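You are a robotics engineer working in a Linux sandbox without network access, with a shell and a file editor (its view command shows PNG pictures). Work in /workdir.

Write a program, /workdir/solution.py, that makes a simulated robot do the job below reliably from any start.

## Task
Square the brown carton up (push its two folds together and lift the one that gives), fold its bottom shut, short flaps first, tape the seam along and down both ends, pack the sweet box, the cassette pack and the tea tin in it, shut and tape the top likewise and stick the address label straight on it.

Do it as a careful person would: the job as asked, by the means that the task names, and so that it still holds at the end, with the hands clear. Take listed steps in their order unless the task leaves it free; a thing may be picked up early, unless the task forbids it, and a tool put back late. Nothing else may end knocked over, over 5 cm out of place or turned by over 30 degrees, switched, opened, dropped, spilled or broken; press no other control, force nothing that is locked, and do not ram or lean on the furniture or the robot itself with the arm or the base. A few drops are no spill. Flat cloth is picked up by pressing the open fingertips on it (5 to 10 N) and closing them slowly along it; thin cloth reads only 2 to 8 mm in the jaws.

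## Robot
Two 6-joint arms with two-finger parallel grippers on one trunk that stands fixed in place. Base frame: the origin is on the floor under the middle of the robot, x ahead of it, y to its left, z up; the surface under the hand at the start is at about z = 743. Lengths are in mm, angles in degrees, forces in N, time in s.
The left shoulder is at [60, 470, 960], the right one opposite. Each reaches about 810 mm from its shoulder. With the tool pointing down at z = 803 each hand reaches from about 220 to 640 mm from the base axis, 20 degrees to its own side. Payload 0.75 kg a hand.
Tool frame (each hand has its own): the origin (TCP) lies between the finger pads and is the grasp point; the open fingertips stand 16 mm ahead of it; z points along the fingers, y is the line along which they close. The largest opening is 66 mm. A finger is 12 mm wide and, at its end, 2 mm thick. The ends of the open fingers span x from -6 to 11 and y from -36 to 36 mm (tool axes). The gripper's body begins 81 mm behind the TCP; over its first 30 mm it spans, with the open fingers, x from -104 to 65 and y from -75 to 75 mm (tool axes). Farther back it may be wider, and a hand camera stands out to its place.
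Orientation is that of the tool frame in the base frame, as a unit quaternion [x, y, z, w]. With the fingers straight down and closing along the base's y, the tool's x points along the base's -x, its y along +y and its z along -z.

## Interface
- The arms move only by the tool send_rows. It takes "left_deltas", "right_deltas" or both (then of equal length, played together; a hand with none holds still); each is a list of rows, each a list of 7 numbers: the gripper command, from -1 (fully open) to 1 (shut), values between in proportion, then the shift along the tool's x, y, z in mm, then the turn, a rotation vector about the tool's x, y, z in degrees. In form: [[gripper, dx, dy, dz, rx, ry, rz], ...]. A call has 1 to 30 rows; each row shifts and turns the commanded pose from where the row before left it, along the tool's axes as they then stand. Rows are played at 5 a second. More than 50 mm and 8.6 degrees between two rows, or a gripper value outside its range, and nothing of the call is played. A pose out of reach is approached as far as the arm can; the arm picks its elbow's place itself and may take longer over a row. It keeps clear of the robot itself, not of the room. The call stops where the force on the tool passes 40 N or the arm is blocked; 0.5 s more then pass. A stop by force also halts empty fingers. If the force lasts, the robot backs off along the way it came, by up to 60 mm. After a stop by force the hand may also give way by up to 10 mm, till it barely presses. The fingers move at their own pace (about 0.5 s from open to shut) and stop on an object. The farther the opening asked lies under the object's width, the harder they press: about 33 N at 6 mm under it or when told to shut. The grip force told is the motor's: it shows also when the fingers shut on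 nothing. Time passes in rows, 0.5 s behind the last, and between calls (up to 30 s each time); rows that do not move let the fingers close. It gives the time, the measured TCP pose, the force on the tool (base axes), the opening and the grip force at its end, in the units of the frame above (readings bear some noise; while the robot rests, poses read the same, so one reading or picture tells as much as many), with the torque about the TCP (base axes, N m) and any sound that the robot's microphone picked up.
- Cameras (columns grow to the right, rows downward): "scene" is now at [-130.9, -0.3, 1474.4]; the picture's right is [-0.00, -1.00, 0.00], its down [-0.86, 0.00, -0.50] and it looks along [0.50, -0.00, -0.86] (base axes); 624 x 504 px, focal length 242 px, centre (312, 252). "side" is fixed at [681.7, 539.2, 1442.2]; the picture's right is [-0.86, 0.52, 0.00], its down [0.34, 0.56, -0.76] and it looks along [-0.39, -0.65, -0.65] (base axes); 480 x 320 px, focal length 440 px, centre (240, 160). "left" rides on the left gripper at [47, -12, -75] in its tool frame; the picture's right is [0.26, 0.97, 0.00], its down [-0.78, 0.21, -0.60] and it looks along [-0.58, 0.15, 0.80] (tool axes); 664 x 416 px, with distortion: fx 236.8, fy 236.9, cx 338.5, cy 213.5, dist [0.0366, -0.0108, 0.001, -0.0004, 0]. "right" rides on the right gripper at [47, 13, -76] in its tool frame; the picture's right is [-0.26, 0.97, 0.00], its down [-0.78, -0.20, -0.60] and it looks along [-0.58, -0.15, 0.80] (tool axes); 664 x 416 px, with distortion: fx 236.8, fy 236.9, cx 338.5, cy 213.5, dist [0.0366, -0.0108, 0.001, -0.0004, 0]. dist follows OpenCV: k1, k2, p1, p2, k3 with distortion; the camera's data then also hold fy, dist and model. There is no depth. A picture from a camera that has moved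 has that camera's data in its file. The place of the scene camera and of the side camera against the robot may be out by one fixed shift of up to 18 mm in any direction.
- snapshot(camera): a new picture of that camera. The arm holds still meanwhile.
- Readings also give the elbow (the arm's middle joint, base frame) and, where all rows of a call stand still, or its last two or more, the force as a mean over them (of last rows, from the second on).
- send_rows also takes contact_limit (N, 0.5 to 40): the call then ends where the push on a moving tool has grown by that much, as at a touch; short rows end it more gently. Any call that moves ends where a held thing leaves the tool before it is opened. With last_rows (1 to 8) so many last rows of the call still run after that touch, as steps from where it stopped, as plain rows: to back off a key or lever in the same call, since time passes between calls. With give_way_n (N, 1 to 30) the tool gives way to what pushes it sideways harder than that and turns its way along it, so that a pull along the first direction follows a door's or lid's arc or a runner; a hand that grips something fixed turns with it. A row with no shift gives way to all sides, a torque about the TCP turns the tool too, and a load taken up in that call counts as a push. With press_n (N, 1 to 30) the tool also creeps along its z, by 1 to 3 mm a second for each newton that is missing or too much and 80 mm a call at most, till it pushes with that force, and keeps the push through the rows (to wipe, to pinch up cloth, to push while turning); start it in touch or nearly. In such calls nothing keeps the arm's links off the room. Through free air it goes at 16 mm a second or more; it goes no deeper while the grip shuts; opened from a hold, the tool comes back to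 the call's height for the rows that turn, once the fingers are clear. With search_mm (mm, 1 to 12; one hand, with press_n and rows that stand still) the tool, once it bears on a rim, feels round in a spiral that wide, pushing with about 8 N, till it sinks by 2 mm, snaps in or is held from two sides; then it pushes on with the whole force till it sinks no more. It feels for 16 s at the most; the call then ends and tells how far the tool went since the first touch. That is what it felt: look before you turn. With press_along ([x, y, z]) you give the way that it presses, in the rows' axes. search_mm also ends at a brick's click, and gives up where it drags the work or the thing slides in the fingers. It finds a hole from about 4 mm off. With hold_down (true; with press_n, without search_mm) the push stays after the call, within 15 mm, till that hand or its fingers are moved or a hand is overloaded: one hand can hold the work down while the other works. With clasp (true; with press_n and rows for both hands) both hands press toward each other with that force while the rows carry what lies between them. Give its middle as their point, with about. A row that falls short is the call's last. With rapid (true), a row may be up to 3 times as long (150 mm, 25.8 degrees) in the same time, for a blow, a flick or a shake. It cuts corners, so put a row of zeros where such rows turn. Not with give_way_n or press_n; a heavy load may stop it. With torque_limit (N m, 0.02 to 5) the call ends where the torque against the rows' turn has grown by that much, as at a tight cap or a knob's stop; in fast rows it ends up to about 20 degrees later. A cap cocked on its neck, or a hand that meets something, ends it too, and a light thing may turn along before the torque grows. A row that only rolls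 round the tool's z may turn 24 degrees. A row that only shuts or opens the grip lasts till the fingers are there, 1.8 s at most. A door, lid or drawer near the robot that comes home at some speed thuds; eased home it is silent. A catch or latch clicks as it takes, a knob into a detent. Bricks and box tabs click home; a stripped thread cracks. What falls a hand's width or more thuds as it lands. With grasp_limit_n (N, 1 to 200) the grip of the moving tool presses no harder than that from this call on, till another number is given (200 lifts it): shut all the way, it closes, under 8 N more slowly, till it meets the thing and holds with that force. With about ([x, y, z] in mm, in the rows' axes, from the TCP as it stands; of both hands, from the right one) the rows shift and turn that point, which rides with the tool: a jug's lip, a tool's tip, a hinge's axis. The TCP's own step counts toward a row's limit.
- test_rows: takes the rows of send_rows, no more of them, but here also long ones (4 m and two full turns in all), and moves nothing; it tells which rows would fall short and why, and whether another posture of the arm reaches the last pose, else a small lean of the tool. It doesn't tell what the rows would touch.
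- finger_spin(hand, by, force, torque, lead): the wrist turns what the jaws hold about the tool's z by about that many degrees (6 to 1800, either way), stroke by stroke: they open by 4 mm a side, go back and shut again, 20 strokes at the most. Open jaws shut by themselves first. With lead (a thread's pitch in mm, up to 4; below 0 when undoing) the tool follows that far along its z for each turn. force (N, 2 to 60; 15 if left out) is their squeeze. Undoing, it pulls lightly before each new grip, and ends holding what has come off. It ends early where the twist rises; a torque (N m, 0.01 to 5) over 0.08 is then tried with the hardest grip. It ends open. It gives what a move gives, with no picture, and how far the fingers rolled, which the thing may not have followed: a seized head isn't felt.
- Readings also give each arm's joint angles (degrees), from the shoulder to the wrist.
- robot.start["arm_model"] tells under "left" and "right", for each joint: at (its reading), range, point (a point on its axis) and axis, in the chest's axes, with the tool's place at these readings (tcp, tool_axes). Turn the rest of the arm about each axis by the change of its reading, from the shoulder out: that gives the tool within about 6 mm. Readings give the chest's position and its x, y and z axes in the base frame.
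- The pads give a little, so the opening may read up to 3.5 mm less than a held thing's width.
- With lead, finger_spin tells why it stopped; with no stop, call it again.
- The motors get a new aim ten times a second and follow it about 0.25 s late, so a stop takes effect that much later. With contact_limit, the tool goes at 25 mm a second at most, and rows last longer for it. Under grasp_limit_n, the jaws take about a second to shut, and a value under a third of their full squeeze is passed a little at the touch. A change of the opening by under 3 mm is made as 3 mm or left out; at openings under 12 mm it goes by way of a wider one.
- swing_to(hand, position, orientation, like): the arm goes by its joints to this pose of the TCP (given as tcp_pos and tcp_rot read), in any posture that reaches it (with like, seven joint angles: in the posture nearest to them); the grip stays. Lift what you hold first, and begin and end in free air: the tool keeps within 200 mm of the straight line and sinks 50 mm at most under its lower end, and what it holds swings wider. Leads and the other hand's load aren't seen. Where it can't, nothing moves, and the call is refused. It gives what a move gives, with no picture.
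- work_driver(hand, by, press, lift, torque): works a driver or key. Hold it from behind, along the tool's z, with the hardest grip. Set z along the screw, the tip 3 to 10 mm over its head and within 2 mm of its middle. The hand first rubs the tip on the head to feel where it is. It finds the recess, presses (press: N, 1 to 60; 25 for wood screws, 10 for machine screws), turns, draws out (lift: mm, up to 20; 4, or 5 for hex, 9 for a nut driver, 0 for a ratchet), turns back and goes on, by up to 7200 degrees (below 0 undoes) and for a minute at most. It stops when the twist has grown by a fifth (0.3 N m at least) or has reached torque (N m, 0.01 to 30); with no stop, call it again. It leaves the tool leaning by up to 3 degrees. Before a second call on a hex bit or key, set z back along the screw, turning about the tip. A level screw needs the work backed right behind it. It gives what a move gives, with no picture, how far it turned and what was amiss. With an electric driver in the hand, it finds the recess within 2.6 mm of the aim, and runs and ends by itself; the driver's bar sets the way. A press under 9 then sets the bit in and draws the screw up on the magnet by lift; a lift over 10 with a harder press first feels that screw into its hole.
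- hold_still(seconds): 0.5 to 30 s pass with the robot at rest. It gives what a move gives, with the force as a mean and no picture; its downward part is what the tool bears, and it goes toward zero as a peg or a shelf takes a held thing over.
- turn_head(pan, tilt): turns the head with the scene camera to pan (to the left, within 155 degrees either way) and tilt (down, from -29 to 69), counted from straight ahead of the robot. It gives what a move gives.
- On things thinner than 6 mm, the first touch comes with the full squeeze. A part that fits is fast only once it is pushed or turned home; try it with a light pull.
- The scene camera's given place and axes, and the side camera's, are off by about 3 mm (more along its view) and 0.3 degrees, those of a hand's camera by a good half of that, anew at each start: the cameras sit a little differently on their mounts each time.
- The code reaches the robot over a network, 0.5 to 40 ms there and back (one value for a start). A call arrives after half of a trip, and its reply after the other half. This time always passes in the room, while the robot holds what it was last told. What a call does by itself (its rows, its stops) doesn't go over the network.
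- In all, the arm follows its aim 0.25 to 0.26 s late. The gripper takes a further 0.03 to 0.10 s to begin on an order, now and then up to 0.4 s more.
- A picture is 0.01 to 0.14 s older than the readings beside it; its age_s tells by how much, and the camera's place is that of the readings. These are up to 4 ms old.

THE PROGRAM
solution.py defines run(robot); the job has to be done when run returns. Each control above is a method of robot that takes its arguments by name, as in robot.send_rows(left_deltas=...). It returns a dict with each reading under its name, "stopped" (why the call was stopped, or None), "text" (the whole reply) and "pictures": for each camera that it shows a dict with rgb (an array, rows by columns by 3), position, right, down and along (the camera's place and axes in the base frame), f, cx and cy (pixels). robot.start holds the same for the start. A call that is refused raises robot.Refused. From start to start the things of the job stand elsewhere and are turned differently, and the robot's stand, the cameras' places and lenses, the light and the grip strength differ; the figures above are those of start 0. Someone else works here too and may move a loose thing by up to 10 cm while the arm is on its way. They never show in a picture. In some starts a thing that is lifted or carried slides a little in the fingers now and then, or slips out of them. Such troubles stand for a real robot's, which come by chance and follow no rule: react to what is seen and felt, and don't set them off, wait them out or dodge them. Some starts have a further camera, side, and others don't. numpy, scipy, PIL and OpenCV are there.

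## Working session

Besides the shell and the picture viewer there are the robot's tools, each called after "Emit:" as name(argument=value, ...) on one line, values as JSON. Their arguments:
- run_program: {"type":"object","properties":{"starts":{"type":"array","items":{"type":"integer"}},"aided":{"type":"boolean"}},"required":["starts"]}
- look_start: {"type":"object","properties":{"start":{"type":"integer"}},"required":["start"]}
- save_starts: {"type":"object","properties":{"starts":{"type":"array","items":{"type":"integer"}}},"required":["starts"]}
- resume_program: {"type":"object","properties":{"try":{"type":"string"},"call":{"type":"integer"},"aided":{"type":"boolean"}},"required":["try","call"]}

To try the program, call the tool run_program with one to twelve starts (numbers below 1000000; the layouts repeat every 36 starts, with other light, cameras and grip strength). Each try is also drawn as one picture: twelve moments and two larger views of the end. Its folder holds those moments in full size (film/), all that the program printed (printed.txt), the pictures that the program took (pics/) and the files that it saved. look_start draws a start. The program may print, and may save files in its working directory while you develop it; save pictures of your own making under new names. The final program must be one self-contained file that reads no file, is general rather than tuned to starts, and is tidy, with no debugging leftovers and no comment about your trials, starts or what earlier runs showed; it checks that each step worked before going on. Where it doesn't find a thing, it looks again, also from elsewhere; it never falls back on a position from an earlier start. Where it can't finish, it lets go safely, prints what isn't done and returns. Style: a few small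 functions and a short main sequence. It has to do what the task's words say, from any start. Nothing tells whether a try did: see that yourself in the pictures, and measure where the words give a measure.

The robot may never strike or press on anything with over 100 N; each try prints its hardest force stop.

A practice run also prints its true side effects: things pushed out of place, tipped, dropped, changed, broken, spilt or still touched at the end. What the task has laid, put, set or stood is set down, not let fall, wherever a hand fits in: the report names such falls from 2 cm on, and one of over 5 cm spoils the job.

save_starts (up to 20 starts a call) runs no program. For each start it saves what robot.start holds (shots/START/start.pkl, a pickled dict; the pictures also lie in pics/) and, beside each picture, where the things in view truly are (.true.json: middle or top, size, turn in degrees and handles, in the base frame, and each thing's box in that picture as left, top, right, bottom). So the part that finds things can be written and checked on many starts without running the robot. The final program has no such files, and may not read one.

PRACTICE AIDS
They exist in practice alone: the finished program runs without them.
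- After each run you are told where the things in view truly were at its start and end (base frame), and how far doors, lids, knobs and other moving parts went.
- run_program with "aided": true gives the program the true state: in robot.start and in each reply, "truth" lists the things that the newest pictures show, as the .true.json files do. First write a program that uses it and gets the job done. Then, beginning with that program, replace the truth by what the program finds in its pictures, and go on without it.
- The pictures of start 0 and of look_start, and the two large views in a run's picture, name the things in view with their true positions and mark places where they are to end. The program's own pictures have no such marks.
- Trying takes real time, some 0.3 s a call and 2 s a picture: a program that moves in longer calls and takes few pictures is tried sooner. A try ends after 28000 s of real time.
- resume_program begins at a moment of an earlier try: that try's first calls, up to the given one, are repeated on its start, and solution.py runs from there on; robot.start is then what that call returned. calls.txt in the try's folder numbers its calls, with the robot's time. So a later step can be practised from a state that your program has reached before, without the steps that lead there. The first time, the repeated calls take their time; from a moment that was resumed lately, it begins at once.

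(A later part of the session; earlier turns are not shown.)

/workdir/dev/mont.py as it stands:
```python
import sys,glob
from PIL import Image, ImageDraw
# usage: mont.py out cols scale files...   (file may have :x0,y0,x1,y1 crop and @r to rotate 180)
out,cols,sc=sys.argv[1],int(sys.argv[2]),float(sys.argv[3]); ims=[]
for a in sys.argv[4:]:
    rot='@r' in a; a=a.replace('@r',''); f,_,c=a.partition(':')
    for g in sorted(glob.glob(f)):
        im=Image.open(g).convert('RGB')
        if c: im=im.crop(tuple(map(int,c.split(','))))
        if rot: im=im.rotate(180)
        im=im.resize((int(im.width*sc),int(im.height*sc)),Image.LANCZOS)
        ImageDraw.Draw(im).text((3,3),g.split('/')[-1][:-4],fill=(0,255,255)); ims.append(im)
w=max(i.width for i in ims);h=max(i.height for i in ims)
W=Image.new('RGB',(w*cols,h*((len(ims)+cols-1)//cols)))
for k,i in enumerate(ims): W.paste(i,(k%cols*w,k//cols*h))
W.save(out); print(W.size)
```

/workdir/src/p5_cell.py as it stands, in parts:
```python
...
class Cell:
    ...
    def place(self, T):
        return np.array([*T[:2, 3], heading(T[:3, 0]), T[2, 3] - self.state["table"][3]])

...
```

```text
truly, at the end (base frame, mm): brown carton middle [449.0, -134.0, 794.0], turned -41.0 degrees; brown carton inside top [400.0, -193.0, 746.0], turned -41.0 degrees; cassette pack middle [361.0, -197.0, 780.0], turned -33.0 degrees; tea tin middle [444.0, -247.0, 781.0], turned 93.0 degrees; address label middle [425.0, -168.0, 849.0], turned -129.0 degrees; brown carton back top flap middle [373.0, -221.0, 847.0], turned to 90.2 degrees (shut 90.0, open 0.0); red tape gun middle [496.0, -615.0, 768.0], turned 11.0 degrees; brown carton back wall middle [348.0, -250.0, 794.0], turned to 89.2 degrees (shut 90.0, open 0.0); brown carton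 right top flap middle [455.0, -239.0, 843.0], turned to 89.9 degrees (shut 90.0, open 0.0); brown carton right wall middle [484.0, -265.0, 794.0], turned to 90.8 degrees (shut 90.0, open 0.0); brown carton front top flap middle [425.0, -163.0, 847.0], turned to 90.3 degrees (shut 90.0, open 0.0); brown carton left top flap middle [342.0, -145.0, 843.0], turned to 89.9 degrees (shut 90.0, open 0.0); brown carton back bottom flap middle [373.0, -221.0, 740.0], turned to 90.0 degrees (shut 90.0, open 0.0)
truly, parts that move: brown carton back bottom flap turns from 90 (shut) to 0 (open) degrees: 0 at the start, 0 to 90.6 on the way, 90 at the end; brown carton back wall turns from 90 (shut) to 0 (open) degrees: 178 at the start, 45 to 178 on the way, 89.2 at the end; brown carton front bottom flap turns from 90 (shut) to 0 (open) degrees: 0 at the start, 0 to 90.7 on the way, 90 at the end; brown carton left bottom flap turns from 90 (shut) to 0 (open) degrees: 0 at the start, 0 to 161.4 on the way, 89.7 at the end; brown carton back top flap turns from 90 (shut) to 0 (open) degrees: 0 at the start, -101.3 to 90.3 on the way, 90.2 at the end; brown carton left wall turns from 90 (shut) to 0 (open) degrees: 2 at the start, 2 to 135 on the way, 90.8 at the end; brown carton front top flap turns from 90 (shut) to 0 (open) degrees: 0 at the start, -90.3 to 90.3 on the way, 90.3 at the end; brown carton left top flap turns from 90 (shut) to 0 (open) degrees: 0 at the start, 0 to 90 on the way, 89.9 at the end

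start 293: the program ran to its end; ended at 1074 s after 523 calls; force stops 0; side effects: none; picture: runs/127_start293/film.png
truly, at the start (base frame, mm): brown carton middle [451.0, -71.0, 736.0], turned -57.0 degrees; sweet box middle [362.0, 150.0, 753.0], turned -19.0 degrees; brown carton inside top [411.0, -97.0, 813.0], turned -57.0 degrees; cassette pack middle [386.0, 256.0, 770.0], turned -171.0 degrees; tea tin middle [499.0, 345.0, 770.0], turned 88.0 degrees; address label middle [578.0, 166.0, 810.0], turned -72.0 degrees; brown carton left bottom flap middle [359.0, -89.0, 743.0], turned to 0.0 degrees (shut 90.0, open 0.0); brown carton front bottom flap middle [374.0, -121.0, 736.0], turned to 0.0 degrees (shut 90.0, open 0.0); brown carton left wall middle [432.0, -41.0, 743.0], turned to 2.0 degrees (shut 90.0, open 0.0); label feeder middle [614.0, 178.0, 772.0], turned -72.0 degrees; brown carton left top flap middle [505.0, 6.0, 743.0], turned to 0.0 degrees (shut 90.0, open 0.0); brown carton back bottom flap middle [456.0, -246.0, 746.0], turned to 0.0 degrees (shut 90.0, open 0.0); brown carton front top flap middle [527.0, -21.0, 736.0], turned to 0.0 degrees (shut 90.0, open 0.0); brown carton back wall middle [533.0, -196.0, 746.0], turned to 178.0 degrees (shut 90.0, open 0.0)
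truly, at the end (base frame, mm): brown carton middle [464.0, -56.0, 790.0], turned -42.0 degrees; sweet box middle [409.0, -81.0, 760.0], turned 144.0 degrees; brown carton inside top [413.0, -113.0, 742.0], turned -42.0 degrees; cassette pack middle [371.0, -116.0, 776.0], turned 144.0 degrees; tea tin middle [453.0, -176.0, 777.0], turned -19.0 degrees; address label middle [437.0, -87.0, 845.0], turned -132.0 degrees; red tape gun middle [502.0, -467.0, 764.0], turned 34.0 degrees; brown carton back top flap middle [385.0, -141.0, 843.0], turned to 90.2 degrees (shut 90.0, open 0.0); brown carton back wall middle [360.0, -169.0, 790.0], turned to 89.2 degrees (shut 90.0, open 0.0); brown carton right top flap middle [467.0, -162.0, 839.0], turned to 90.0 degrees (shut 90.0, open 0.0)
truly, parts that move: brown carton left bottom flap turns from 90 (shut) to 0 (open) degrees: 0 at the start, 0 to 162.3 on the way, 89.7 at the end; brown carton front bottom flap turns from 90 (shut) to 0 (open) degrees: 0 at the start, 0 to 91 on the way, 90 at the end; brown carton left wall turns from 90 (shut) to 0 (open) degrees: 2 at the start, 2 to 135 on the way, 90.8 at the end; brown carton left top flap turns from 90 (shut) to 0 (open) degrees: 0 at the start, 0 to 95 on the way, 90 at the end; brown carton back bottom flap turns from 90 (shut) to 0 (open) degrees: 0 at the start, 0 to 91 on the way, 90 at the end; brown carton front top flap turns from 90 (shut) to 0 (open) degrees: 0 at the start, -92.8 to 90.3 on the way, 90.3 at the end; brown carton back wall turns from 90 (shut) to 0 (open) degrees: 178 at the start, 45 to 178 on the way, 89.2 at the end; brown carton back top flap turns from 90 (shut) to 0 (open) degrees: 0 at the start, -101.2 to 90.3 on the way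, 90.2 at the end

start 295: the program ran to its end; ended at 1268 s after 588 calls; force stops 0; side effects: none; picture: runs/127_start295/film.png
truly, at the start (base frame, mm): brown carton middle [487.0, -89.0, 746.0], turned -90.0 degrees; sweet box middle [449.0, 106.0, 762.0], turned -6.0 degrees; brown carton inside top [440.0, -89.0, 823.0], turned -90.0 degrees; cassette pack middle [425.0, 245.0, 779.0], turned 27.0 degrees; tea tin middle [538.0, 209.0, 779.0], turned 133.0 degrees; address label middle [652.0, 129.0, 819.0], turned -65.0 degrees; brown carton left bottom flap middle [400.0, -54.0, 753.0], turned to 0.0 degrees (shut 90.0, open 0.0); brown carton front bottom flap middle [396.0, -89.0, 746.0], turned to 0.0 degrees (shut 90.0, open 0.0); brown carton left wall middle [487.0, -54.0, 753.0], turned to 2.0 degrees (shut 90.0, open 0.0); brown carton back bottom flap middle [395.0, -239.0, 755.0], turned to 0.0 degrees (shut 90.0, open 0.0); brown carton back wall middle [487.0, -239.0, 755.0], turned to 178.0 degrees (shut 90.0, open 0.0); brown carton left top flap middle [574.0, -54.0, 753.0], turned to 0.0 degrees (shut 90.0, open 0.0); brown carton front top flap middle [578.0, -89.0, 746.0], turned to 0.0 degrees (shut 90.0, open 0.0); brown carton back top flap middle [578.0, -239.0, 755.0], turned to 0.0 degrees (shut 90.0, open 0.0); label feeder middle [687.0, 145.0, 782.0], turned -65.0 degrees; red tape gun middle [465.0, -440.0, 773.0], turned 6.0 degrees
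truly, at the end (base frame, mm): brown carton middle [455.0, -65.0, 799.0], turned -40.0 degrees; sweet box middle [398.0, -88.0, 770.0], turned -32.0 degrees; brown carton inside top [406.0, -124.0, 752.0], turned -40.0 degrees; cassette pack middle [369.0, -129.0, 786.0], turned -32.0 degrees; tea tin middle [449.0, -182.0, 787.0], turned 92.0 degrees; address label middle [429.0, -99.0, 854.0], turned -132.0 degrees; red tape gun middle [468.0, -441.0, 773.0], turned 4.0 degrees; brown carton back top flap middle [380.0, -152.0, 852.0], turned to 90.2 degrees (shut 90.0, open 0.0); brown carton back wall middle [355.0, -182.0, 799.0], turned to 89.2 degrees (shut 90.0, open 0.0); brown carton right top flap middle [462.0, -170.0, 849.0], turned to 89.9 degrees (shut 90.0, open 0.0); brown carton right wall middle [491.0, -195.0, 799.0], turned to 90.8 degrees (shut 90.0, open 0.0)
truly, parts that move: brown carton left bottom flap turns from 90 (shut) to 0 (open) degrees: 0 at the start, 0 to 161.2 on the way, 89.7 at the end; brown carton front bottom flap turns from 90 (shut) to 0 (open) degrees: 0 at the start, 0 to 90.9 on the way, 90 at the end; brown carton left wall turns from 90 (shut) to 0 (open) degrees: 2 at the start, 2 to 135 on the way, 90.8 at the end; brown carton back bottom flap turns from 90 (shut) to 0 (open) degrees: 0 at the start, 0 to 90.8 on the way, 90 at the end; brown carton back wall turns from 90 (shut) to 0 (open) degrees: 178 at the start, 45 to 178 on the way, 89.2 at the end; brown carton left top flap turns from 90 (shut) to 0 (open) degrees: 0 at the start, 0 to 94.3 on the way, 89.9 at the end; brown carton front top flap turns from 90 (shut) to 0 (open) degrees: 0 at the start, -92.3 to 90.3 on the way, 90.3 at the end; brown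 carton back top flap turns from 90 (shut) to 0 (open) degrees: 0 at the start, -103 to 90.3 on the way, 90.2 at the end

start 296: the program ran to its end; ended at 1140 s after 531 calls; force stops 0; side effects: none; picture: runs/127_start296/film.png
truly, at the start (base frame, mm): brown carton middle [382.0, -238.0, 746.0], turned -111.0 degrees; sweet box middle [455.0, 0.0, 762.0], turned -62.0 degrees; brown carton inside top [338.0, -220.0, 822.0], turned -111.0 degrees; cassette pack middle [407.0, 166.0, 779.0], turned -173.0 degrees; tea tin middle [517.0, 172.0, 779.0], turned 15.0 degrees; address label middle [610.0, -30.0, 819.0], turned -79.0 degrees; brown carton left wall middle [395.0, -205.0, 752.0], turned to 2.0 degrees (shut 90.0, open 0.0); brown carton left top flap middle [476.0, -236.0, 752.0], turned to 0.0 degrees (shut 90.0, open 0.0); brown carton front top flap middle [467.0, -271.0, 746.0], turned to 0.0 degrees (shut 90.0, open 0.0); brown carton left bottom flap middle [313.0, -173.0, 752.0], turned to 0.0 degrees (shut 90.0, open 0.0); brown carton front bottom flap middle [297.0, -204.0, 746.0], turned to 0.0 degrees (shut 90.0, open 0.0); brown carton back wall middle [328.0, -377.0, 755.0], turned to 178.0 degrees (shut 90.0, open 0.0); brown carton back top flap middle [413.0, -410.0, 755.0], turned to 0.0 degrees (shut 90.0, open 0.0); brown carton back bottom flap middle [242.0, -344.0, 755.0], turned to 0.0 degrees (shut 90.0, open 0.0); label feeder middle [647.0, -22.0, 781.0], turned -79.0 degrees; brown carton leaflet middle [770.0, -394.0, 877.0], turned -93.0 degrees
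truly, at the end (base frame, mm): brown carton middle [453.0, -73.0, 799.0], turned -38.0 degrees; sweet box middle [392.0, -97.0, 769.0], turned 151.0 degrees; brown carton inside top [405.0, -134.0, 752.0], turned -38.0 degrees; cassette pack middle [365.0, -135.0, 786.0], turned 150.0 degrees; tea tin middle [442.0, -184.0, 786.0], turned -25.0 degrees; address label middle [426.0, -106.0, 854.0], turned -130.0 degrees; red tape gun middle [426.0, -638.0, 773.0], turned -18.0 degrees; brown carton back top flap middle [380.0, -163.0, 852.0], turned to 90.2 degrees (shut 90.0, open 0.0); brown carton back wall middle [356.0, -193.0, 799.0], turned to 89.2 degrees (shut 90.0, open 0.0); brown carton right top flap middle [463.0, -178.0, 848.0], turned to 89.9 degrees (shut 90.0, open 0.0); brown carton right wall middle [492.0, -202.0, 799.0], turned to 90.8 degrees (shut 90.0, open 0.0)
truly, parts that move: brown carton left wall turns from 90 (shut) to 0 (open) degrees: 2 at the start, 2 to 135 on the way, 90.8 at the end; brown carton left top flap turns from 90 (shut) to 0 (open) degrees: 0 at the start, 0 to 92.6 on the way, 89.9 at the end; brown carton front top flap turns from 90 (shut) to 0 (open) degrees: 0 at the start, -90.4 to 90.3 on the way, 90.3 at the end; brown carton left bottom flap turns from 90 (shut) to 0 (open) degrees: 0 at the start, 0 to 161.3 on the way, 89.7 at the end; brown carton front bottom flap turns from 90 (shut) to 0 (open) degrees: 0 at the start, -1.5 to 90.8 on the way, 90 at the end; brown carton back wall turns from 90 (shut) to 0 (open) degrees: 178 at the start, 45 to 178 on the way, 89.2 at the end; brown carton back top flap turns from 90 (shut) to 0 (open) degrees: 0 at the start, -102.9 to 90.3 on the way, 90.2 at the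 end; brown carton back bottom flap turns from 90 (shut) to 0 (open) degrees: 0 at the start, -1.4 to 90.9 on the way, 90 at the end

start 297: the program ran to its end; ended at 1177 s after 548 calls; force stops 0; side effects: none; picture: runs/127_start297/film.png
truly, at the start (base frame, mm): brown carton middle [302.0, -318.0, 744.0], turned -73.0 degrees; sweet box middle [380.0, -128.0, 760.0], turned -10.0 degrees; brown carton inside top [257.0, -332.0, 821.0], turned -73.0 degrees; cassette pack middle [360.0, 113.0, 777.0], turned 176.0 degrees; tea tin middle [334.0, -1.0, 777.0], turned 135.0 degrees; address label middle [485.0, -13.0, 817.0], turned -96.0 degrees; label feeder middle [523.0, -17.0, 780.0], turned -96.0 degrees; brown carton back top flap middle [432.0, -436.0, 753.0], turned to 0.0 degrees (shut 90.0, open 0.0); brown carton back wall middle [345.0, -462.0, 753.0], turned to 178.0 degrees (shut 90.0, open 0.0); brown carton left top flap middle [376.0, -260.0, 751.0], turned to 0.0 degrees (shut 90.0, open 0.0); brown carton front top flap middle [390.0, -292.0, 744.0], turned to 0.0 degrees (shut 90.0, open 0.0); brown carton left wall middle [292.0, -285.0, 751.0], turned to 2.0 degrees (shut 90.0, open 0.0); brown carton leaflet middle [631.0, -397.0, 875.0], turned -105.0 degrees; brown carton back bottom flap middle [257.0, -488.0, 753.0], turned to 0.0 degrees (shut 90.0, open 0.0); brown carton front bottom flap middle [215.0, -344.0, 744.0], turned to 0.0 degrees (shut 90.0, open 0.0); brown carton left bottom flap middle [208.0, -310.0, 751.0], turned to 0.0 degrees (shut 90.0, open 0.0)
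truly, at the end (base frame, mm): brown carton middle [455.0, -102.0, 797.0], turned -39.0 degrees; sweet box middle [395.0, -124.0, 768.0], turned -30.0 degrees; cassette pack middle [365.0, -164.0, 784.0], turned -33.0 degrees; address label middle [426.0, -133.0, 852.0], turned -130.0 degrees; red tape gun middle [287.0, -730.0, 771.0], turned -8.0 degrees; brown carton back top flap middle [380.0, -191.0, 850.0], turned to 90.2 degrees (shut 90.0, open 0.0); brown carton back wall middle [356.0, -220.0, 797.0], turned to 89.4 degrees (shut 90.0, open 0.0); brown carton right top flap middle [462.0, -208.0, 847.0], turned to 89.9 degrees (shut 90.0, open 0.0); brown carton leaflet middle [631.0, -397.0, 875.0], turned -105.0 degrees; brown carton right wall middle [492.0, -232.0, 797.0], turned to 90.6 degrees (shut 90.0, open 0.0); brown carton front top flap middle [430.0, -132.0, 850.0], turned to 90.2 degrees (shut 90.0, open 0.0); brown carton left top flap middle [348.0, -115.0, 847.0], turned to 89.9 degrees (shut 90.0, open 0.0)
truly, parts that move: brown carton back top flap turns from 90 (shut) to 0 (open) degrees: 0 at the start, -102.4 to 90.3 on the way, 90.2 at the end; brown carton back wall turns from 90 (shut) to 0 (open) degrees: 178 at the start, 45 to 178 on the way, 89.4 at the end; brown carton left top flap turns from 90 (shut) to 0 (open) degrees: 0 at the start, 0 to 92.9 on the way, 89.9 at the end; brown carton front top flap turns from 90 (shut) to 0 (open) degrees: 0 at the start, -92.6 to 90.3 on the way, 90.2 at the end; brown carton left wall turns from 90 (shut) to 0 (open) degrees: 2 at the start, 2 to 135 on the way, 90.6 at the end; brown carton back bottom flap turns from 90 (shut) to 0 (open) degrees: 0 at the start, -1.5 to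 90.8 on the way, 90 at the end; brown carton front bottom flap turns from 90 (shut) to 0 (open) degrees: 0 at the start, -0.6 to 90.7 on the way, 90 at the end; brown carton left bottom flap turns from 90 (shut) to 0 (open) degrees: 0 at the start, 0 to 161.8 on the way, 89.7 at the end

start 298: the program ran to its end; ended at 1060 s after 518 calls; force stops 0; side effects: none; picture: runs/127_start298/film.png
truly, at the start (base frame, mm): sweet box middle [381.0, 196.0, 750.0], turned 18.0 degrees; brown carton inside top [290.0, -92.0, 811.0], turned -69.0 degrees; cassette pack middle [430.0, 388.0, 767.0], turned 109.0 degrees; tea tin middle [353.0, 350.0, 767.0], turned 76.0 degrees; address label middle [545.0, 196.0, 807.0], turned -72.0 degrees; brown carton left bottom flap middle [239.0, -74.0, 741.0], turned to 0.0 degrees (shut 90.0, open 0.0); brown carton left wall middle [321.0, -42.0, 741.0], turned to 2.0 degrees (shut 90.0, open 0.0); brown carton front bottom flap middle [248.0, -108.0, 734.0], turned to 0.0 degrees (shut 90.0, open 0.0); brown carton left top flap middle [402.0, -11.0, 741.0], turned to 0.0 degrees (shut 90.0, open 0.0); brown carton front top flap middle [419.0, -42.0, 734.0], turned to 0.0 degrees (shut 90.0, open 0.0); label feeder middle [581.0, 207.0, 770.0], turned -72.0 degrees; brown carton back wall middle [388.0, -215.0, 743.0], turned to 178.0 degrees (shut 90.0, open 0.0); brown carton back bottom flap middle [302.0, -248.0, 743.0], turned to 0.0 degrees (shut 90.0, open 0.0); brown carton back top flap middle [473.0, -182.0, 743.0], turned to 0.0 degrees (shut 90.0, open 0.0)
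truly, at the end (base frame, mm): brown carton middle [457.0, -55.0, 787.0], turned -40.0 degrees; sweet box middle [398.0, -82.0, 758.0], turned -33.0 degrees; brown carton inside top [408.0, -114.0, 740.0], turned -40.0 degrees; cassette pack middle [367.0, -117.0, 774.0], turned 145.0 degrees; tea tin middle [450.0, -173.0, 775.0], turned 37.0 degrees; address label middle [433.0, -90.0, 842.0], turned -131.0 degrees; red tape gun middle [499.0, -427.0, 761.0], turned 34.0 degrees; brown carton back top flap middle [381.0, -143.0, 840.0], turned to 90.2 degrees (shut 90.0, open 0.0); brown carton back wall middle [357.0, -172.0, 787.0], turned to 89.2 degrees (shut 90.0, open 0.0); brown carton right top flap middle [464.0, -160.0, 837.0], turned to 90.0 degrees (shut 90.0, open 0.0)
truly, parts that move: brown carton left bottom flap turns from 90 (shut) to 0 (open) degrees: 0 at the start, 0 to 162.3 on the way, 89.7 at the end; brown carton left wall turns from 90 (shut) to 0 (open) degrees: 2 at the start, 2 to 135 on the way, 90.8 at the end; brown carton front bottom flap turns from 90 (shut) to 0 (open) degrees: 0 at the start, -0.2 to 91.4 on the way, 90.3 at the end; brown carton left top flap turns from 90 (shut) to 0 (open) degrees: 0 at the start, 0 to 90 on the way, 90 at the end; brown carton front top flap turns from 90 (shut) to 0 (open) degrees: 0 at the start, -90.8 to 90.3 on the way, 90.3 at the end; brown carton back wall turns from 90 (shut) to 0 (open) degrees: 178 at the start, 45 to 178 on the way, 89.2 at the end; brown carton back bottom flap turns from 90 (shut) to 0 (open) degrees: 0 at the start, -0.6 to 91.4 on the way, 90 at the end; brown carton back top flap turns from 90 (shut) to 0 (open) degrees: 0 at the start, -104.2 to 90.3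 on the way, 90.2 at the end

start 299: the program ran to its end; ended at 1030 s after 492 calls; force stops 0; side effects: none; picture: runs/127_start299/film.png
truly, at the start (base frame, mm): brown carton middle [380.0, 9.0, 746.0], turned -91.0 degrees; sweet box middle [442.0, 231.0, 762.0], turned -141.0 degrees; brown carton inside top [333.0, 9.0, 822.0], turned -91.0 degrees; cassette pack middle [306.0, 297.0, 779.0], turned -71.0 degrees; tea tin middle [585.0, 190.0, 779.0], turned 13.0 degrees; address label middle [552.0, 307.0, 819.0], turned -89.0 degrees; brown carton left wall middle [381.0, 44.0, 752.0], turned to 2.0 degrees (shut 90.0, open 0.0); brown carton left bottom flap middle [293.0, 45.0, 752.0], turned to 0.0 degrees (shut 90.0, open 0.0); brown carton front bottom flap middle [289.0, 10.0, 746.0], turned to 0.0 degrees (shut 90.0, open 0.0); brown carton back wall middle [378.0, -141.0, 755.0], turned to 178.0 degrees (shut 90.0, open 0.0); brown carton left top flap middle [468.0, 43.0, 752.0], turned to 0.0 degrees (shut 90.0, open 0.0); brown carton front top flap middle [472.0, 8.0, 746.0], turned to 0.0 degrees (shut 90.0, open 0.0); brown carton back bottom flap middle [287.0, -140.0, 755.0], turned to 0.0 degrees (shut 90.0, open 0.0); label feeder middle [590.0, 308.0, 781.0], turned -89.0 degrees; brown carton back top flap middle [470.0, -142.0, 755.0], turned to 0.0 degrees (shut 90.0, open 0.0); red tape gun middle [490.0, -345.0, 773.0], turned 27.0 degrees
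truly, at the end (base frame, mm): brown carton middle [457.0, -61.0, 799.0], turned -40.0 degrees; sweet box middle [398.0, -84.0, 769.0], turned -33.0 degrees; brown carton inside top [407.0, -119.0, 752.0], turned -40.0 degrees; cassette pack middle [361.0, -121.0, 786.0], turned 145.0 degrees; tea tin middle [445.0, -177.0, 786.0], turned 59.0 degrees; address label middle [428.0, -91.0, 854.0], turned -131.0 degrees; red tape gun middle [501.0, -343.0, 773.0], turned 27.0 degrees; brown carton back wall middle [356.0, -176.0, 799.0], turned to 89.2 degrees (shut 90.0, open 0.0); brown carton back top flap middle [380.0, -147.0, 852.0], turned to 90.2 degrees (shut 90.0, open 0.0); brown carton right top flap middle [463.0, -166.0, 848.0], turned to 90.0 degrees (shut 90.0, open 0.0); label feeder middle [590.0, 308.0, 781.0], turned -89.0 degrees; brown carton right wall middle [491.0, -191.0, 799.0], turned to 90.8 degrees (shut 90.0, open 0.0)
truly, parts that move: brown carton left wall turns from 90 (shut) to 0 (open) degrees: 2 at the start, 2 to 135 on the way, 90.8 at the end; brown carton left bottom flap turns from 90 (shut) to 0 (open) degrees: 0 at the start, 0 to 164.9 on the way, 89.7 at the end; brown carton front bottom flap turns from 90 (shut) to 0 (open) degrees: 0 at the start, 0 to 91 on the way, 90 at the end; brown carton back wall turns from 90 (shut) to 0 (open) degrees: 178 at the start, 45 to 178 on the way, 89.2 at the end; brown carton left top flap turns from 90 (shut) to 0 (open) degrees: 0 at the start, 0 to 91.4 on the way, 90 at the end; brown carton front top flap turns from 90 (shut) to 0 (open) degrees: 0 at the start, -91.1 to 90.3 on the way, 90.3 at the end; brown carton back bottom flap turns from 90 (shut) to 0 (open) degrees: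 0 at the start, 0 to 91.1 on the way, 90 at the end; brown carton back top flap turns from 90 (shut) to 0 (open) degrees: 0 at the start, -101.5 to 90.3 on the way, 90.2 at the end

start 300: the program ran to its end; ended at 1124 s after 541 calls; force stops 0; side effects: none; picture: runs/127_start300/film.png
truly, at the start (base frame, mm): brown carton middle [492.0, -234.0, 743.0], turned -96.0 degrees; sweet box middle [455.0, 33.0, 760.0], turned 91.0 degrees; brown carton inside top [445.0, -229.0, 820.0], turned -96.0 degrees; cassette pack middle [317.0, 76.0, 777.0], turned 38.0 degrees; tea tin middle [453.0, 212.0, 777.0], turned 169.0 degrees; address label middle [543.0, 39.0, 817.0], turned -96.0 degrees; brown carton left bottom flap middle [409.0, -189.0, 750.0], turned to 0.0 degrees (shut 90.0, open 0.0); brown carton front bottom flap middle [401.0, -224.0, 743.0], turned to 0.0 degrees (shut 90.0, open 0.0); brown carton left wall middle [496.0, -199.0, 750.0], turned to 2.0 degrees (shut 90.0, open 0.0); brown carton back bottom flap middle [385.0, -373.0, 753.0], turned to 0.0 degrees (shut 90.0, open 0.0); label feeder middle [581.0, 34.0, 779.0], turned -96.0 degrees; brown carton back wall middle [476.0, -383.0, 753.0], turned to 178.0 degrees (shut 90.0, open 0.0); brown carton left top flap middle [583.0, -208.0, 750.0], turned to 0.0 degrees (shut 90.0, open 0.0); brown carton front top flap middle [583.0, -244.0, 743.0], turned to 0.0 degrees (shut 90.0, open 0.0); brown carton back top flap middle [567.0, -393.0, 753.0], turned to 0.0 degrees (shut 90.0, open 0.0); brown carton leaflet middle [745.0, -317.0, 874.0], turned -97.0 degrees
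truly, at the end (base frame, mm): brown carton middle [456.0, -97.0, 797.0], turned -39.0 degrees; sweet box middle [399.0, -122.0, 767.0], turned 148.0 degrees; brown carton inside top [408.0, -157.0, 749.0], turned -39.0 degrees; cassette pack middle [366.0, -161.0, 783.0], turned -30.0 degrees; tea tin middle [445.0, -211.0, 784.0], turned 131.0 degrees; address label middle [430.0, -132.0, 852.0], turned -129.0 degrees; red tape gun middle [373.0, -587.0, 771.0], turned -7.0 degrees; brown carton back top flap middle [382.0, -186.0, 850.0], turned to 90.2 degrees (shut 90.0, open 0.0); brown carton back wall middle [358.0, -216.0, 797.0], turned to 89.7 degrees (shut 90.0, open 0.0); brown carton right top flap middle [465.0, -202.0, 846.0], turned to 90.0 degrees (shut 90.0, open 0.0); brown carton right wall middle [494.0, -227.0, 797.0], turned to 90.3 degrees (shut 90.0, open 0.0)
truly, parts that move: brown carton left bottom flap turns from 90 (shut) to 0 (open) degrees: 0 at the start, 0 to 161.3 on the way, 89.7 at the end; brown carton front bottom flap turns from 90 (shut) to 0 (open) degrees: 0 at the start, -1.5 to 90.8 on the way, 90 at the end; brown carton left wall turns from 90 (shut) to 0 (open) degrees: 2 at the start, 2 to 135 on the way, 90.3 at the end; brown carton back bottom flap turns from 90 (shut) to 0 (open) degrees: 0 at the start, -1.4 to 90.8 on the way, 90 at the end; brown carton back wall turns from 90 (shut) to 0 (open) degrees: 178 at the start, 45 to 178 on the way, 89.7 at the end; brown carton left top flap turns from 90 (shut) to 0 (open) degrees: 0 at the start, 0 to 94.4 on the way, 90 at the end; brown carton front top flap turns from 90 (shut) to 0 (open) degrees: 0 at the start, -90.5 to 90.3 on the way, 90.3 at the end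; brown carton back top flap turns from 90 (shut) to 0 (open) degrees: 0 at the start, -102.7 to 90.3 on the way, 90.2 at the end

start 302: the program ran to its end; ended at 1052 s after 496 calls; force stops 0; side effects: none; picture: runs/127_start302/film.png
truly, at the start (base frame, mm): brown carton middle [332.0, -266.0, 744.0], turned -92.0 degrees; sweet box middle [373.0, -13.0, 760.0], turned -170.0 degrees; brown carton inside top [285.0, -264.0, 820.0], turned -92.0 degrees; cassette pack middle [429.0, 81.0, 777.0], turned -171.0 degrees; tea tin middle [347.0, 237.0, 777.0], turned 58.0 degrees; address label middle [576.0, 74.0, 817.0], turned -112.0 degrees; brown carton back top flap middle [418.0, -419.0, 753.0], turned to 0.0 degrees (shut 90.0, open 0.0); brown carton back wall middle [327.0, -415.0, 753.0], turned to 178.0 degrees (shut 90.0, open 0.0); brown carton front top flap middle [424.0, -269.0, 744.0], turned to 0.0 degrees (shut 90.0, open 0.0); brown carton left top flap middle [421.0, -234.0, 750.0], turned to 0.0 degrees (shut 90.0, open 0.0); brown carton back bottom flap middle [236.0, -412.0, 753.0], turned to 0.0 degrees (shut 90.0, open 0.0); brown carton left wall middle [334.0, -230.0, 750.0], turned to 2.0 degrees (shut 90.0, open 0.0); brown carton front bottom flap middle [241.0, -262.0, 744.0], turned to 0.0 degrees (shut 90.0, open 0.0); red tape gun middle [441.0, -605.0, 771.0], turned 2.0 degrees; brown carton left bottom flap middle [246.0, -227.0, 750.0], turned to 0.0 degrees (shut 90.0, open 0.0); brown carton leaflet middle [695.0, -262.0, 875.0], turned -100.0 degrees
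truly, at the end (base frame, mm): brown carton middle [458.0, -52.0, 797.0], turned -39.0 degrees; sweet box middle [399.0, -77.0, 767.0], turned -34.0 degrees; brown carton inside top [410.0, -111.0, 750.0], turned -39.0 degrees; cassette pack middle [369.0, -114.0, 784.0], turned 147.0 degrees; tea tin middle [449.0, -169.0, 784.0], turned 22.0 degrees; address label middle [434.0, -87.0, 852.0], turned -130.0 degrees; red tape gun middle [450.0, -610.0, 771.0], turned 2.0 degrees; brown carton back wall middle [359.0, -170.0, 797.0], turned to 89.3 degrees (shut 90.0, open 0.0); brown carton back top flap middle [384.0, -140.0, 850.0], turned to 90.2 degrees (shut 90.0, open 0.0); brown carton right top flap middle [466.0, -157.0, 846.0], turned to 90.0 degrees (shut 90.0, open 0.0)
truly, parts that move: brown carton back top flap turns from 90 (shut) to 0 (open) degrees: 0 at the start, -102 to 90.3 on the way, 90.2 at the end; brown carton back wall turns from 90 (shut) to 0 (open) degrees: 178 at the start, 45 to 178 on the way, 89.3 at the end; brown carton front top flap turns from 90 (shut) to 0 (open) degrees: 0 at the start, -92 to 90.3 on the way, 90.3 at the end; brown carton left top flap turns from 90 (shut) to 0 (open) degrees: 0 at the start, 0 to 91.2 on the way, 90 at the end; brown carton back bottom flap turns from 90 (shut) to 0 (open) degrees: 0 at the start, 0 to 91 on the way, 90 at the end; brown carton left wall turns from 90 (shut) to 0 (open) degrees: 2 at the start, 2 to 135 on the way, 90.7 at the end; brown carton front bottom flap turns from 90 (shut) to 0 (open) degrees: 0 at the start, 0 to 91 on the way, 90 at the end; brown carton left bottom flap turns from 90 (shut) to 0 (open) degrees: 0 at the start, 0 to 159.4 on the way, 89.7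 at the end
```

```bash
cd /workdir
ls runs/127_start288/pics | grep -c png; ls runs/127_start288/pics | grep png | sort -n | tr '\n' ' ' | sed 's/.png//g'; sed -n '235,330p' runs/127_start288/calls.txt | cut -c1-70 | awk '{printf "%s | ", $0}' | cut -c1-3500
```

```text
195
000_left 000_right 000_scene 000_side 010_scene 012_left 015_left 018_left 020_left 024_left 027_left 029_left 034_left 041_right 044_right 047_right 049_right 053_right 056_right 058_right 063_right 075_scene 076_left 083_left 084_scene 088_scene 089_left 093_scene 094_left 101_left 102_scene 106_scene 107_left 110_scene 111_left 118_left 119_scene 123_scene 124_left 127_scene 128_right 134_scene 135_left 136_right 139_scene 140_right 145_scene 146_left 147_right 154_scene 155_left 156_right 161_scene 162_left 163_right 169_scene 170_left 171_right 185_scene 186_left 187_right 196_scene 197_left 198_right 203_scene 204_left 205_right 214_scene 215_left 216_right 220_scene 221_left 222_right 227_scene 228_left 229_right 233_scene 234_left 235_right 239_scene 240_left 241_right 245_scene 246_left 247_right 250_scene 251_left 254_scene 255_left 256_right 260_scene 261_right 268_scene 269_right 270_right 271_scene 286_right 287_scene 291_scene 292_right 299_scene 300_right 302_right 304_right 307_scene 308_right 310_right 312_right 315_scene 316_right 318_scene 319_right 322_scene 323_right 334_scene 335_left 336_right 340_scene 341_left 342_right 345_scene 346_left 349_scene 350_left 351_right 355_scene 356_right 363_scene 364_right 366_right 368_right 371_scene 372_right 374_right 377_right 380_scene 381_right 383_scene 384_right 387_scene 388_right 400_scene 401_left 402_right 406_scene 407_left 408_right 411_scene 412_left 415_scene 416_left 417_right 421_scene 422_right 429_scene 430_right 432_right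 434_right 436_scene 437_right 439_right 441_right 443_scene 444_right 446_scene 447_right 450_scene 451_right 463_scene 464_left 465_right 469_scene 470_left 471_right 474_scene 475_left 478_scene 479_left 480_right 484_scene 485_right 492_scene 493_right 495_right 497_right 499_scene 500_right 502_right 504_right 506_scene 507_right 509_scene 510_right 513_scene 514_right 235 469.3 s send_rows | 236 472.5 s send_rows | 237 476.4 s send_rows | 238 477.5 s send_rows | 239 484.1 s send_rows | 240 488.3 s send_rows | 241 488.3 s snapshot | 242 488.3 s snapshot | 243 489.1 s snapshot | 244 489.2 s snapshot | 245 490.2 s send_rows | 246 492.0 s send_rows | 247 498.5 s send_rows | 248 502.8 s send_rows | 249 505.6 s send_rows | 250 512.2 s send_rows | 251 518.8 s send_rows | 252 519.6 s send_rows | 253 522.6 s send_rows | 254 529.1 s send_rows | 255 535.9 s send_rows | 256 542.4 s send_rows | 257 545.4 s send_rows | 258 545.4 s snapshot | 259 545.4 s snapshot | 260 549.5 s send_rows | 261 550.6 s send_rows | 262 553.1 s send_rows | 263 553.2 s snapshot | 264 553.2 s snapshot | 265 554.4 s send_rows | 266 556.9 s send_rows | 267 563.5 s send_rows | 268 564.7 s send_rows | 269 565.5 s send_rows | 270 566.6 s send_rows | 271 566.6 s snapshot | 272 566.7 s snapshot | 273 584.1 s send_rows | 274 584.1 s snapshot | 275 589.7 s send_rows | 276 589.7 s snapshot | 277 613.5 s send_rows | 278 613.6 s snapshot | 279 613.6 s snapshot | 280 630.7 s send_rows | 281 630.7 s snapshot | 282 636.5 s send_rows | 283 636.5 s snapshot | 284 662.8 s send_rows | 285 662.8 s snapshot | 286 662.8 s snapshot | 287 674.5 s send_rows | 288 674.5 s snapshot | 289 674.6 s snapshot | 290 692.2 s send_rows | 291 693.9 s send_rows | 292 693.9 s snapshot | 293 694.0 s snapshot | 294 707.4 s send_rows | 295 708.1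 s send_rows | 296 709.6 s send_rows | 297 711.2 s send_rows | 298 716.6 s send_rows | 299 721.4 s send_rows | 300 726.0 s send_rows | 301 727.3 s send_rows | 302 731.7 s send_rows | 303 731.7 s snapshot | 304 731.7 s snapshot | 305 731.8 s snapshot | 306 736.0 s send_rows | 307 739.6 s hold_still | 308 742.3 s send_rows | 309 742.4 s snapshot | 310 742.4 s snapshot | 311 742.4 s snapshot | 312 745.3 s send_rows | 313 746.7 s send_rows | 314 746.7 s snapshot | 315 746.7 s snapshot | 316 751.6 s send_rows | 317 753.1 s send_rows | 318 753.1 s snapshot | 319 753.2 s snapshot | 320 753.2 s snapshot | 321 761.4 s send_rows | 322 765.2 s send_rows | 323 766.6 s send_rows | 324 766.6 s snapshot | 325 766.6 s snapshot | 326 767.7 s send_rows | 327 770.3 s send_rows | 328 776.8 s send_rows | 329 778.0 s send_rows | 330 778.7 s send_rows | 
```

View /workdir/runs/127_start288/film.png

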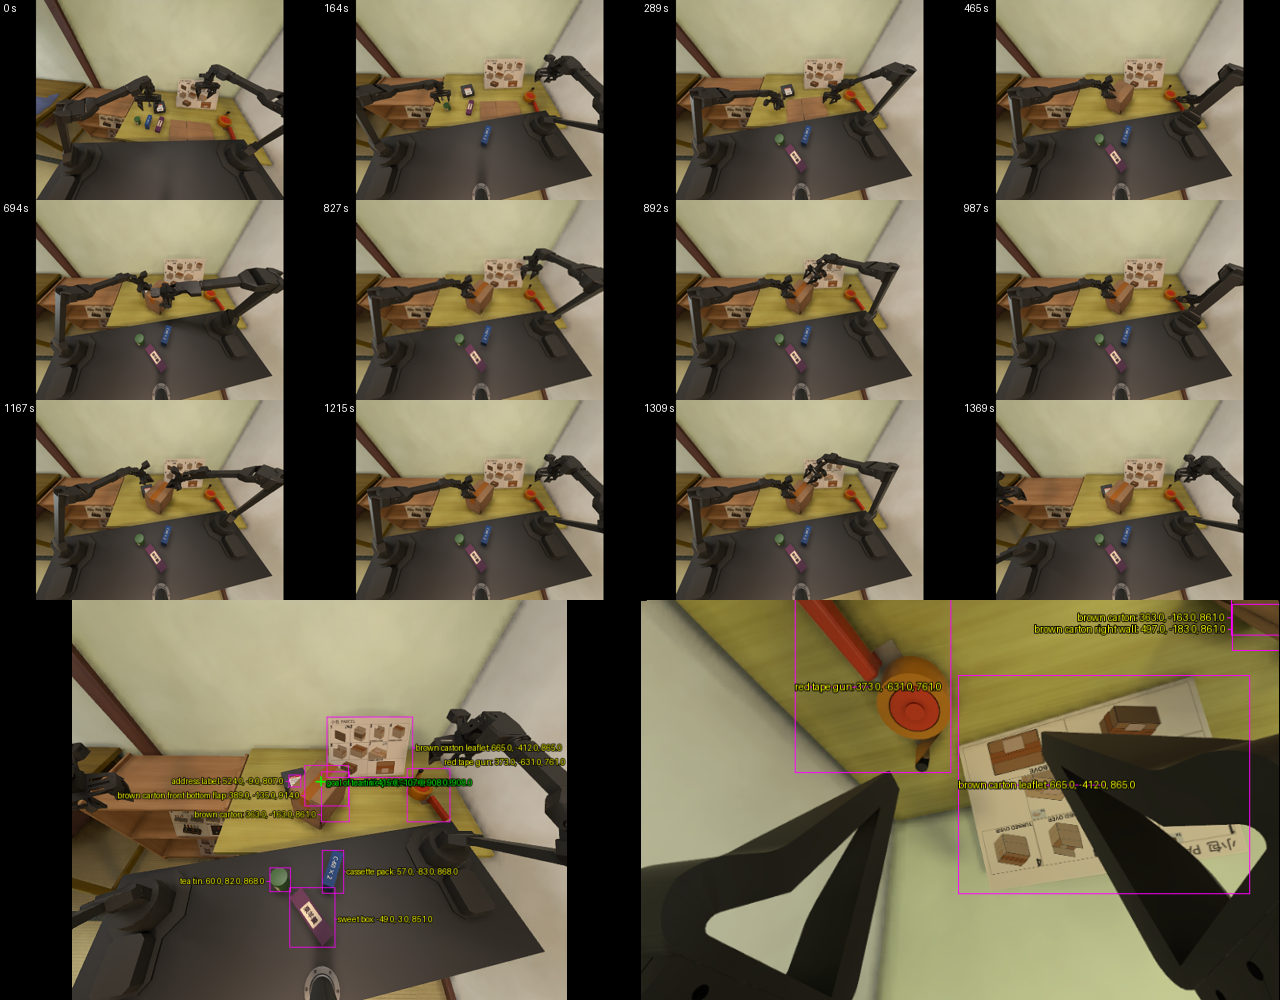

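```bash
cd /workdir && python3 dev/mont.py v/a.png 2 1 runs/127_start288/pics/291_scene.png runs/127_start288/pics/292_right.png runs/127_start288/pics/299_scene.png runs/127_start288/pics/300_right.png; ./mk TRUTH=0 MAXF=1 DOG=1500 STOP=12
```

```text
(1328, 1008)
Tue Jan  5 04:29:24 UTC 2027
```

View /workdir/v/a.png

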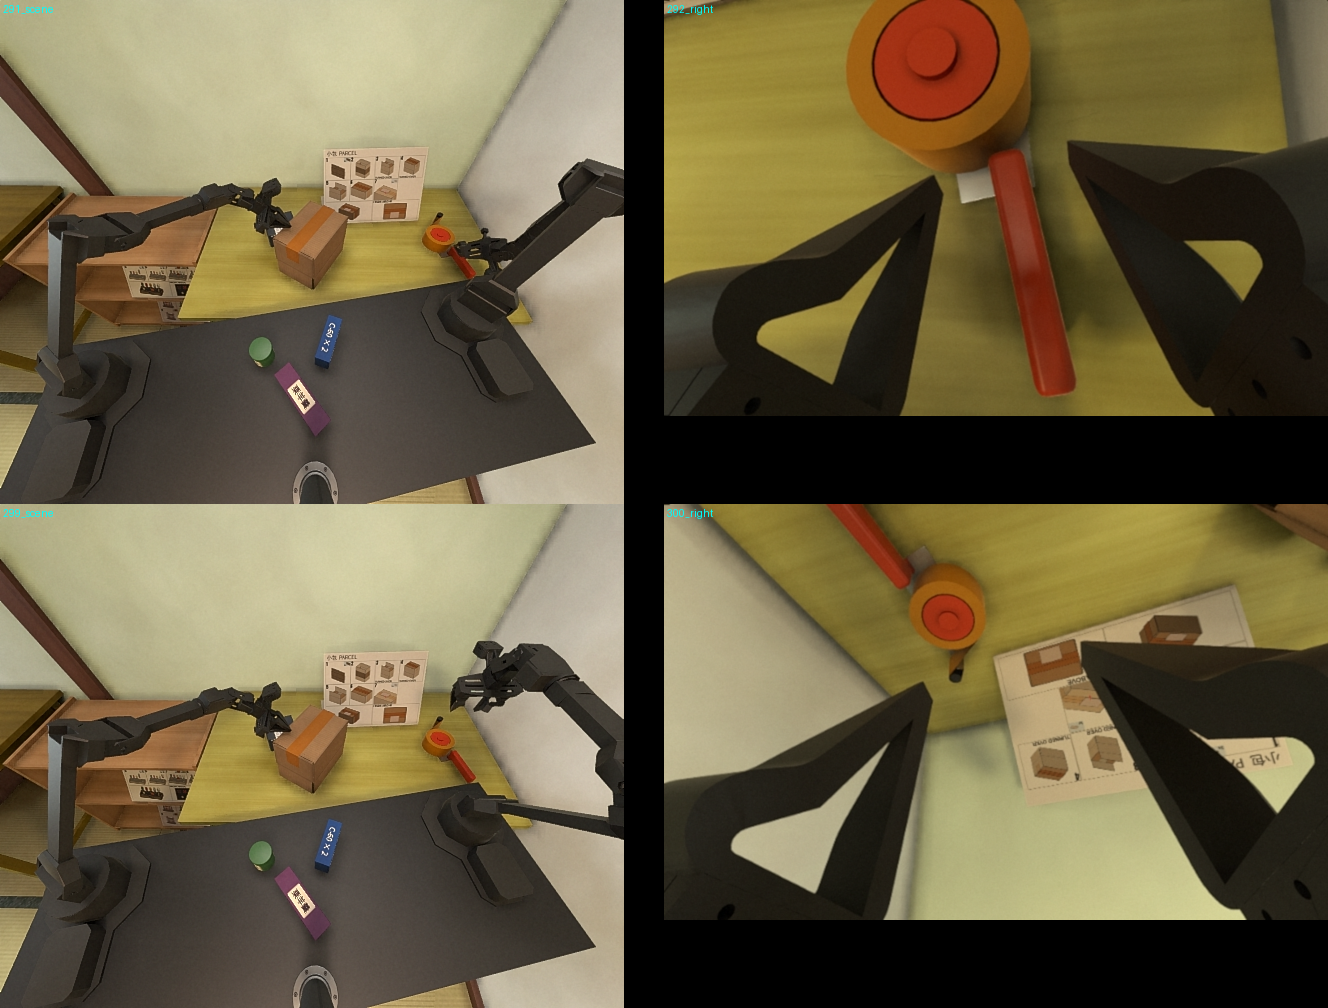

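Emit:
run_program(starts=[288], aided=true)

```text
start 288: the program ran to its end; ended at 346 s after 141 calls; force stops 0; side effects: pc tea is still touched; pc sweet is still touched; pc tapes is still touched; picture: runs/128_start288/film.png
truly, at the start (base frame, mm): brown carton middle [287.0, -198.0, 734.0], turned -100.0 degrees; sweet box middle [368.0, -6.0, 750.0], turned -19.0 degrees; brown carton inside top [241.0, -189.0, 811.0], turned -100.0 degrees; cassette pack middle [385.0, 96.0, 767.0], turned -13.0 degrees; tea tin middle [400.0, 199.0, 767.0], turned 161.0 degrees; address label middle [524.0, -9.0, 807.0], turned -82.0 degrees; brown carton back top flap middle [350.0, -362.0, 743.0], turned to 0.0 degrees (shut 90.0, open 0.0); brown carton front top flap middle [377.0, -214.0, 734.0], turned to 0.0 degrees (shut 90.0, open 0.0); brown carton back wall middle [260.0, -345.0, 743.0], turned to 178.0 degrees (shut 90.0, open 0.0); brown carton left top flap middle [380.0, -179.0, 741.0], turned to 0.0 degrees (shut 90.0, open 0.0); brown carton left wall middle [294.0, -163.0, 741.0], turned to 2.0 degrees (shut 90.0, open 0.0); brown carton back bottom flap middle [171.0, -329.0, 743.0], turned to 0.0 degrees (shut 90.0, open 0.0); brown carton left bottom flap middle [208.0, -147.0, 741.0], turned to 0.0 degrees (shut 90.0, open 0.0); brown carton leaflet middle [665.0, -412.0, 865.0], turned -97.0 degrees; brown carton front bottom flap middle [197.0, -181.0, 734.0], turned to 0.0 degrees (shut 90.0, open 0.0); label feeder middle [562.0, -3.0, 770.0], turned -82.0 degrees
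truly, at the end (base frame, mm): brown carton middle [287.0, -198.0, 734.0], turned -100.0 degrees; sweet box middle [-49.0, 2.0, 851.0], turned -150.0 degrees; brown carton inside top [241.0, -189.0, 811.0], turned -100.0 degrees; cassette pack middle [55.0, -84.0, 868.0], turned 150.0 degrees; tea tin middle [60.0, 82.0, 868.0], turned -50.0 degrees; address label middle [524.0, -9.0, 807.0], turned -82.0 degrees; brown carton left bottom flap middle [208.0, -147.0, 741.0], turned to 0.0 degrees (shut 90.0, open 0.0); brown carton left wall middle [294.0, -163.0, 741.0], turned to 2.0 degrees (shut 90.0, open 0.0); brown carton front bottom flap middle [197.0, -181.0, 734.0], turned to 0.0 degrees (shut 90.0, open 0.0); brown carton left top flap middle [380.0, -179.0, 741.0], turned to 0.0 degrees (shut 90.0, open 0.0); brown carton front top flap middle [377.0, -214.0, 734.0], turned to 0.0 degrees (shut 90.0, open 0.0); label feeder middle [562.0, -3.0, 770.0], turned -82.0 degrees; brown carton back bottom flap middle [171.0, -329.0, 743.0], turned to 0.0 degrees (shut 90.0, open 0.0); brown carton back wall middle [260.0, -345.0, 743.0], turned to 178.0 degrees (shut 90.0, open 0.0); brown carton back top flap middle [350.0, -362.0, 743.0], turned to 0.0 degrees (shut 90.0, open 0.0)
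truly, parts that move: brown carton back top flap turns from 90 (shut) to 0 (open) degrees: 0 at the start, 0 to 0 on the way, 0 at the end; brown carton front top flap turns from 90 (shut) to 0 (open) degrees: 0 at the start, 0 to 0 on the way, 0 at the end; brown carton back wall turns from 90 (shut) to 0 (open) degrees: 178 at the start, 178 to 178 on the way, 178 at the end; brown carton left top flap turns from 90 (shut) to 0 (open) degrees: 0 at the start, 0 to 0 on the way, 0 at the end; brown carton left wall turns from 90 (shut) to 0 (open) degrees: 2 at the start, 2 to 2 on the way, 2 at the end; brown carton back bottom flap turns from 90 (shut) to 0 (open) degrees: 0 at the start, 0 to 0 on the way, 0 at the end; brown carton left bottom flap turns from 90 (shut) to 0 (open) degrees: 0 at the start, 0 to 0 on the way, 0 at the end; brown carton front bottom flap turns from 90 (shut) to 0 (open) degrees: 0 at the start, 0 to 0 on the way, 0 at the end
```

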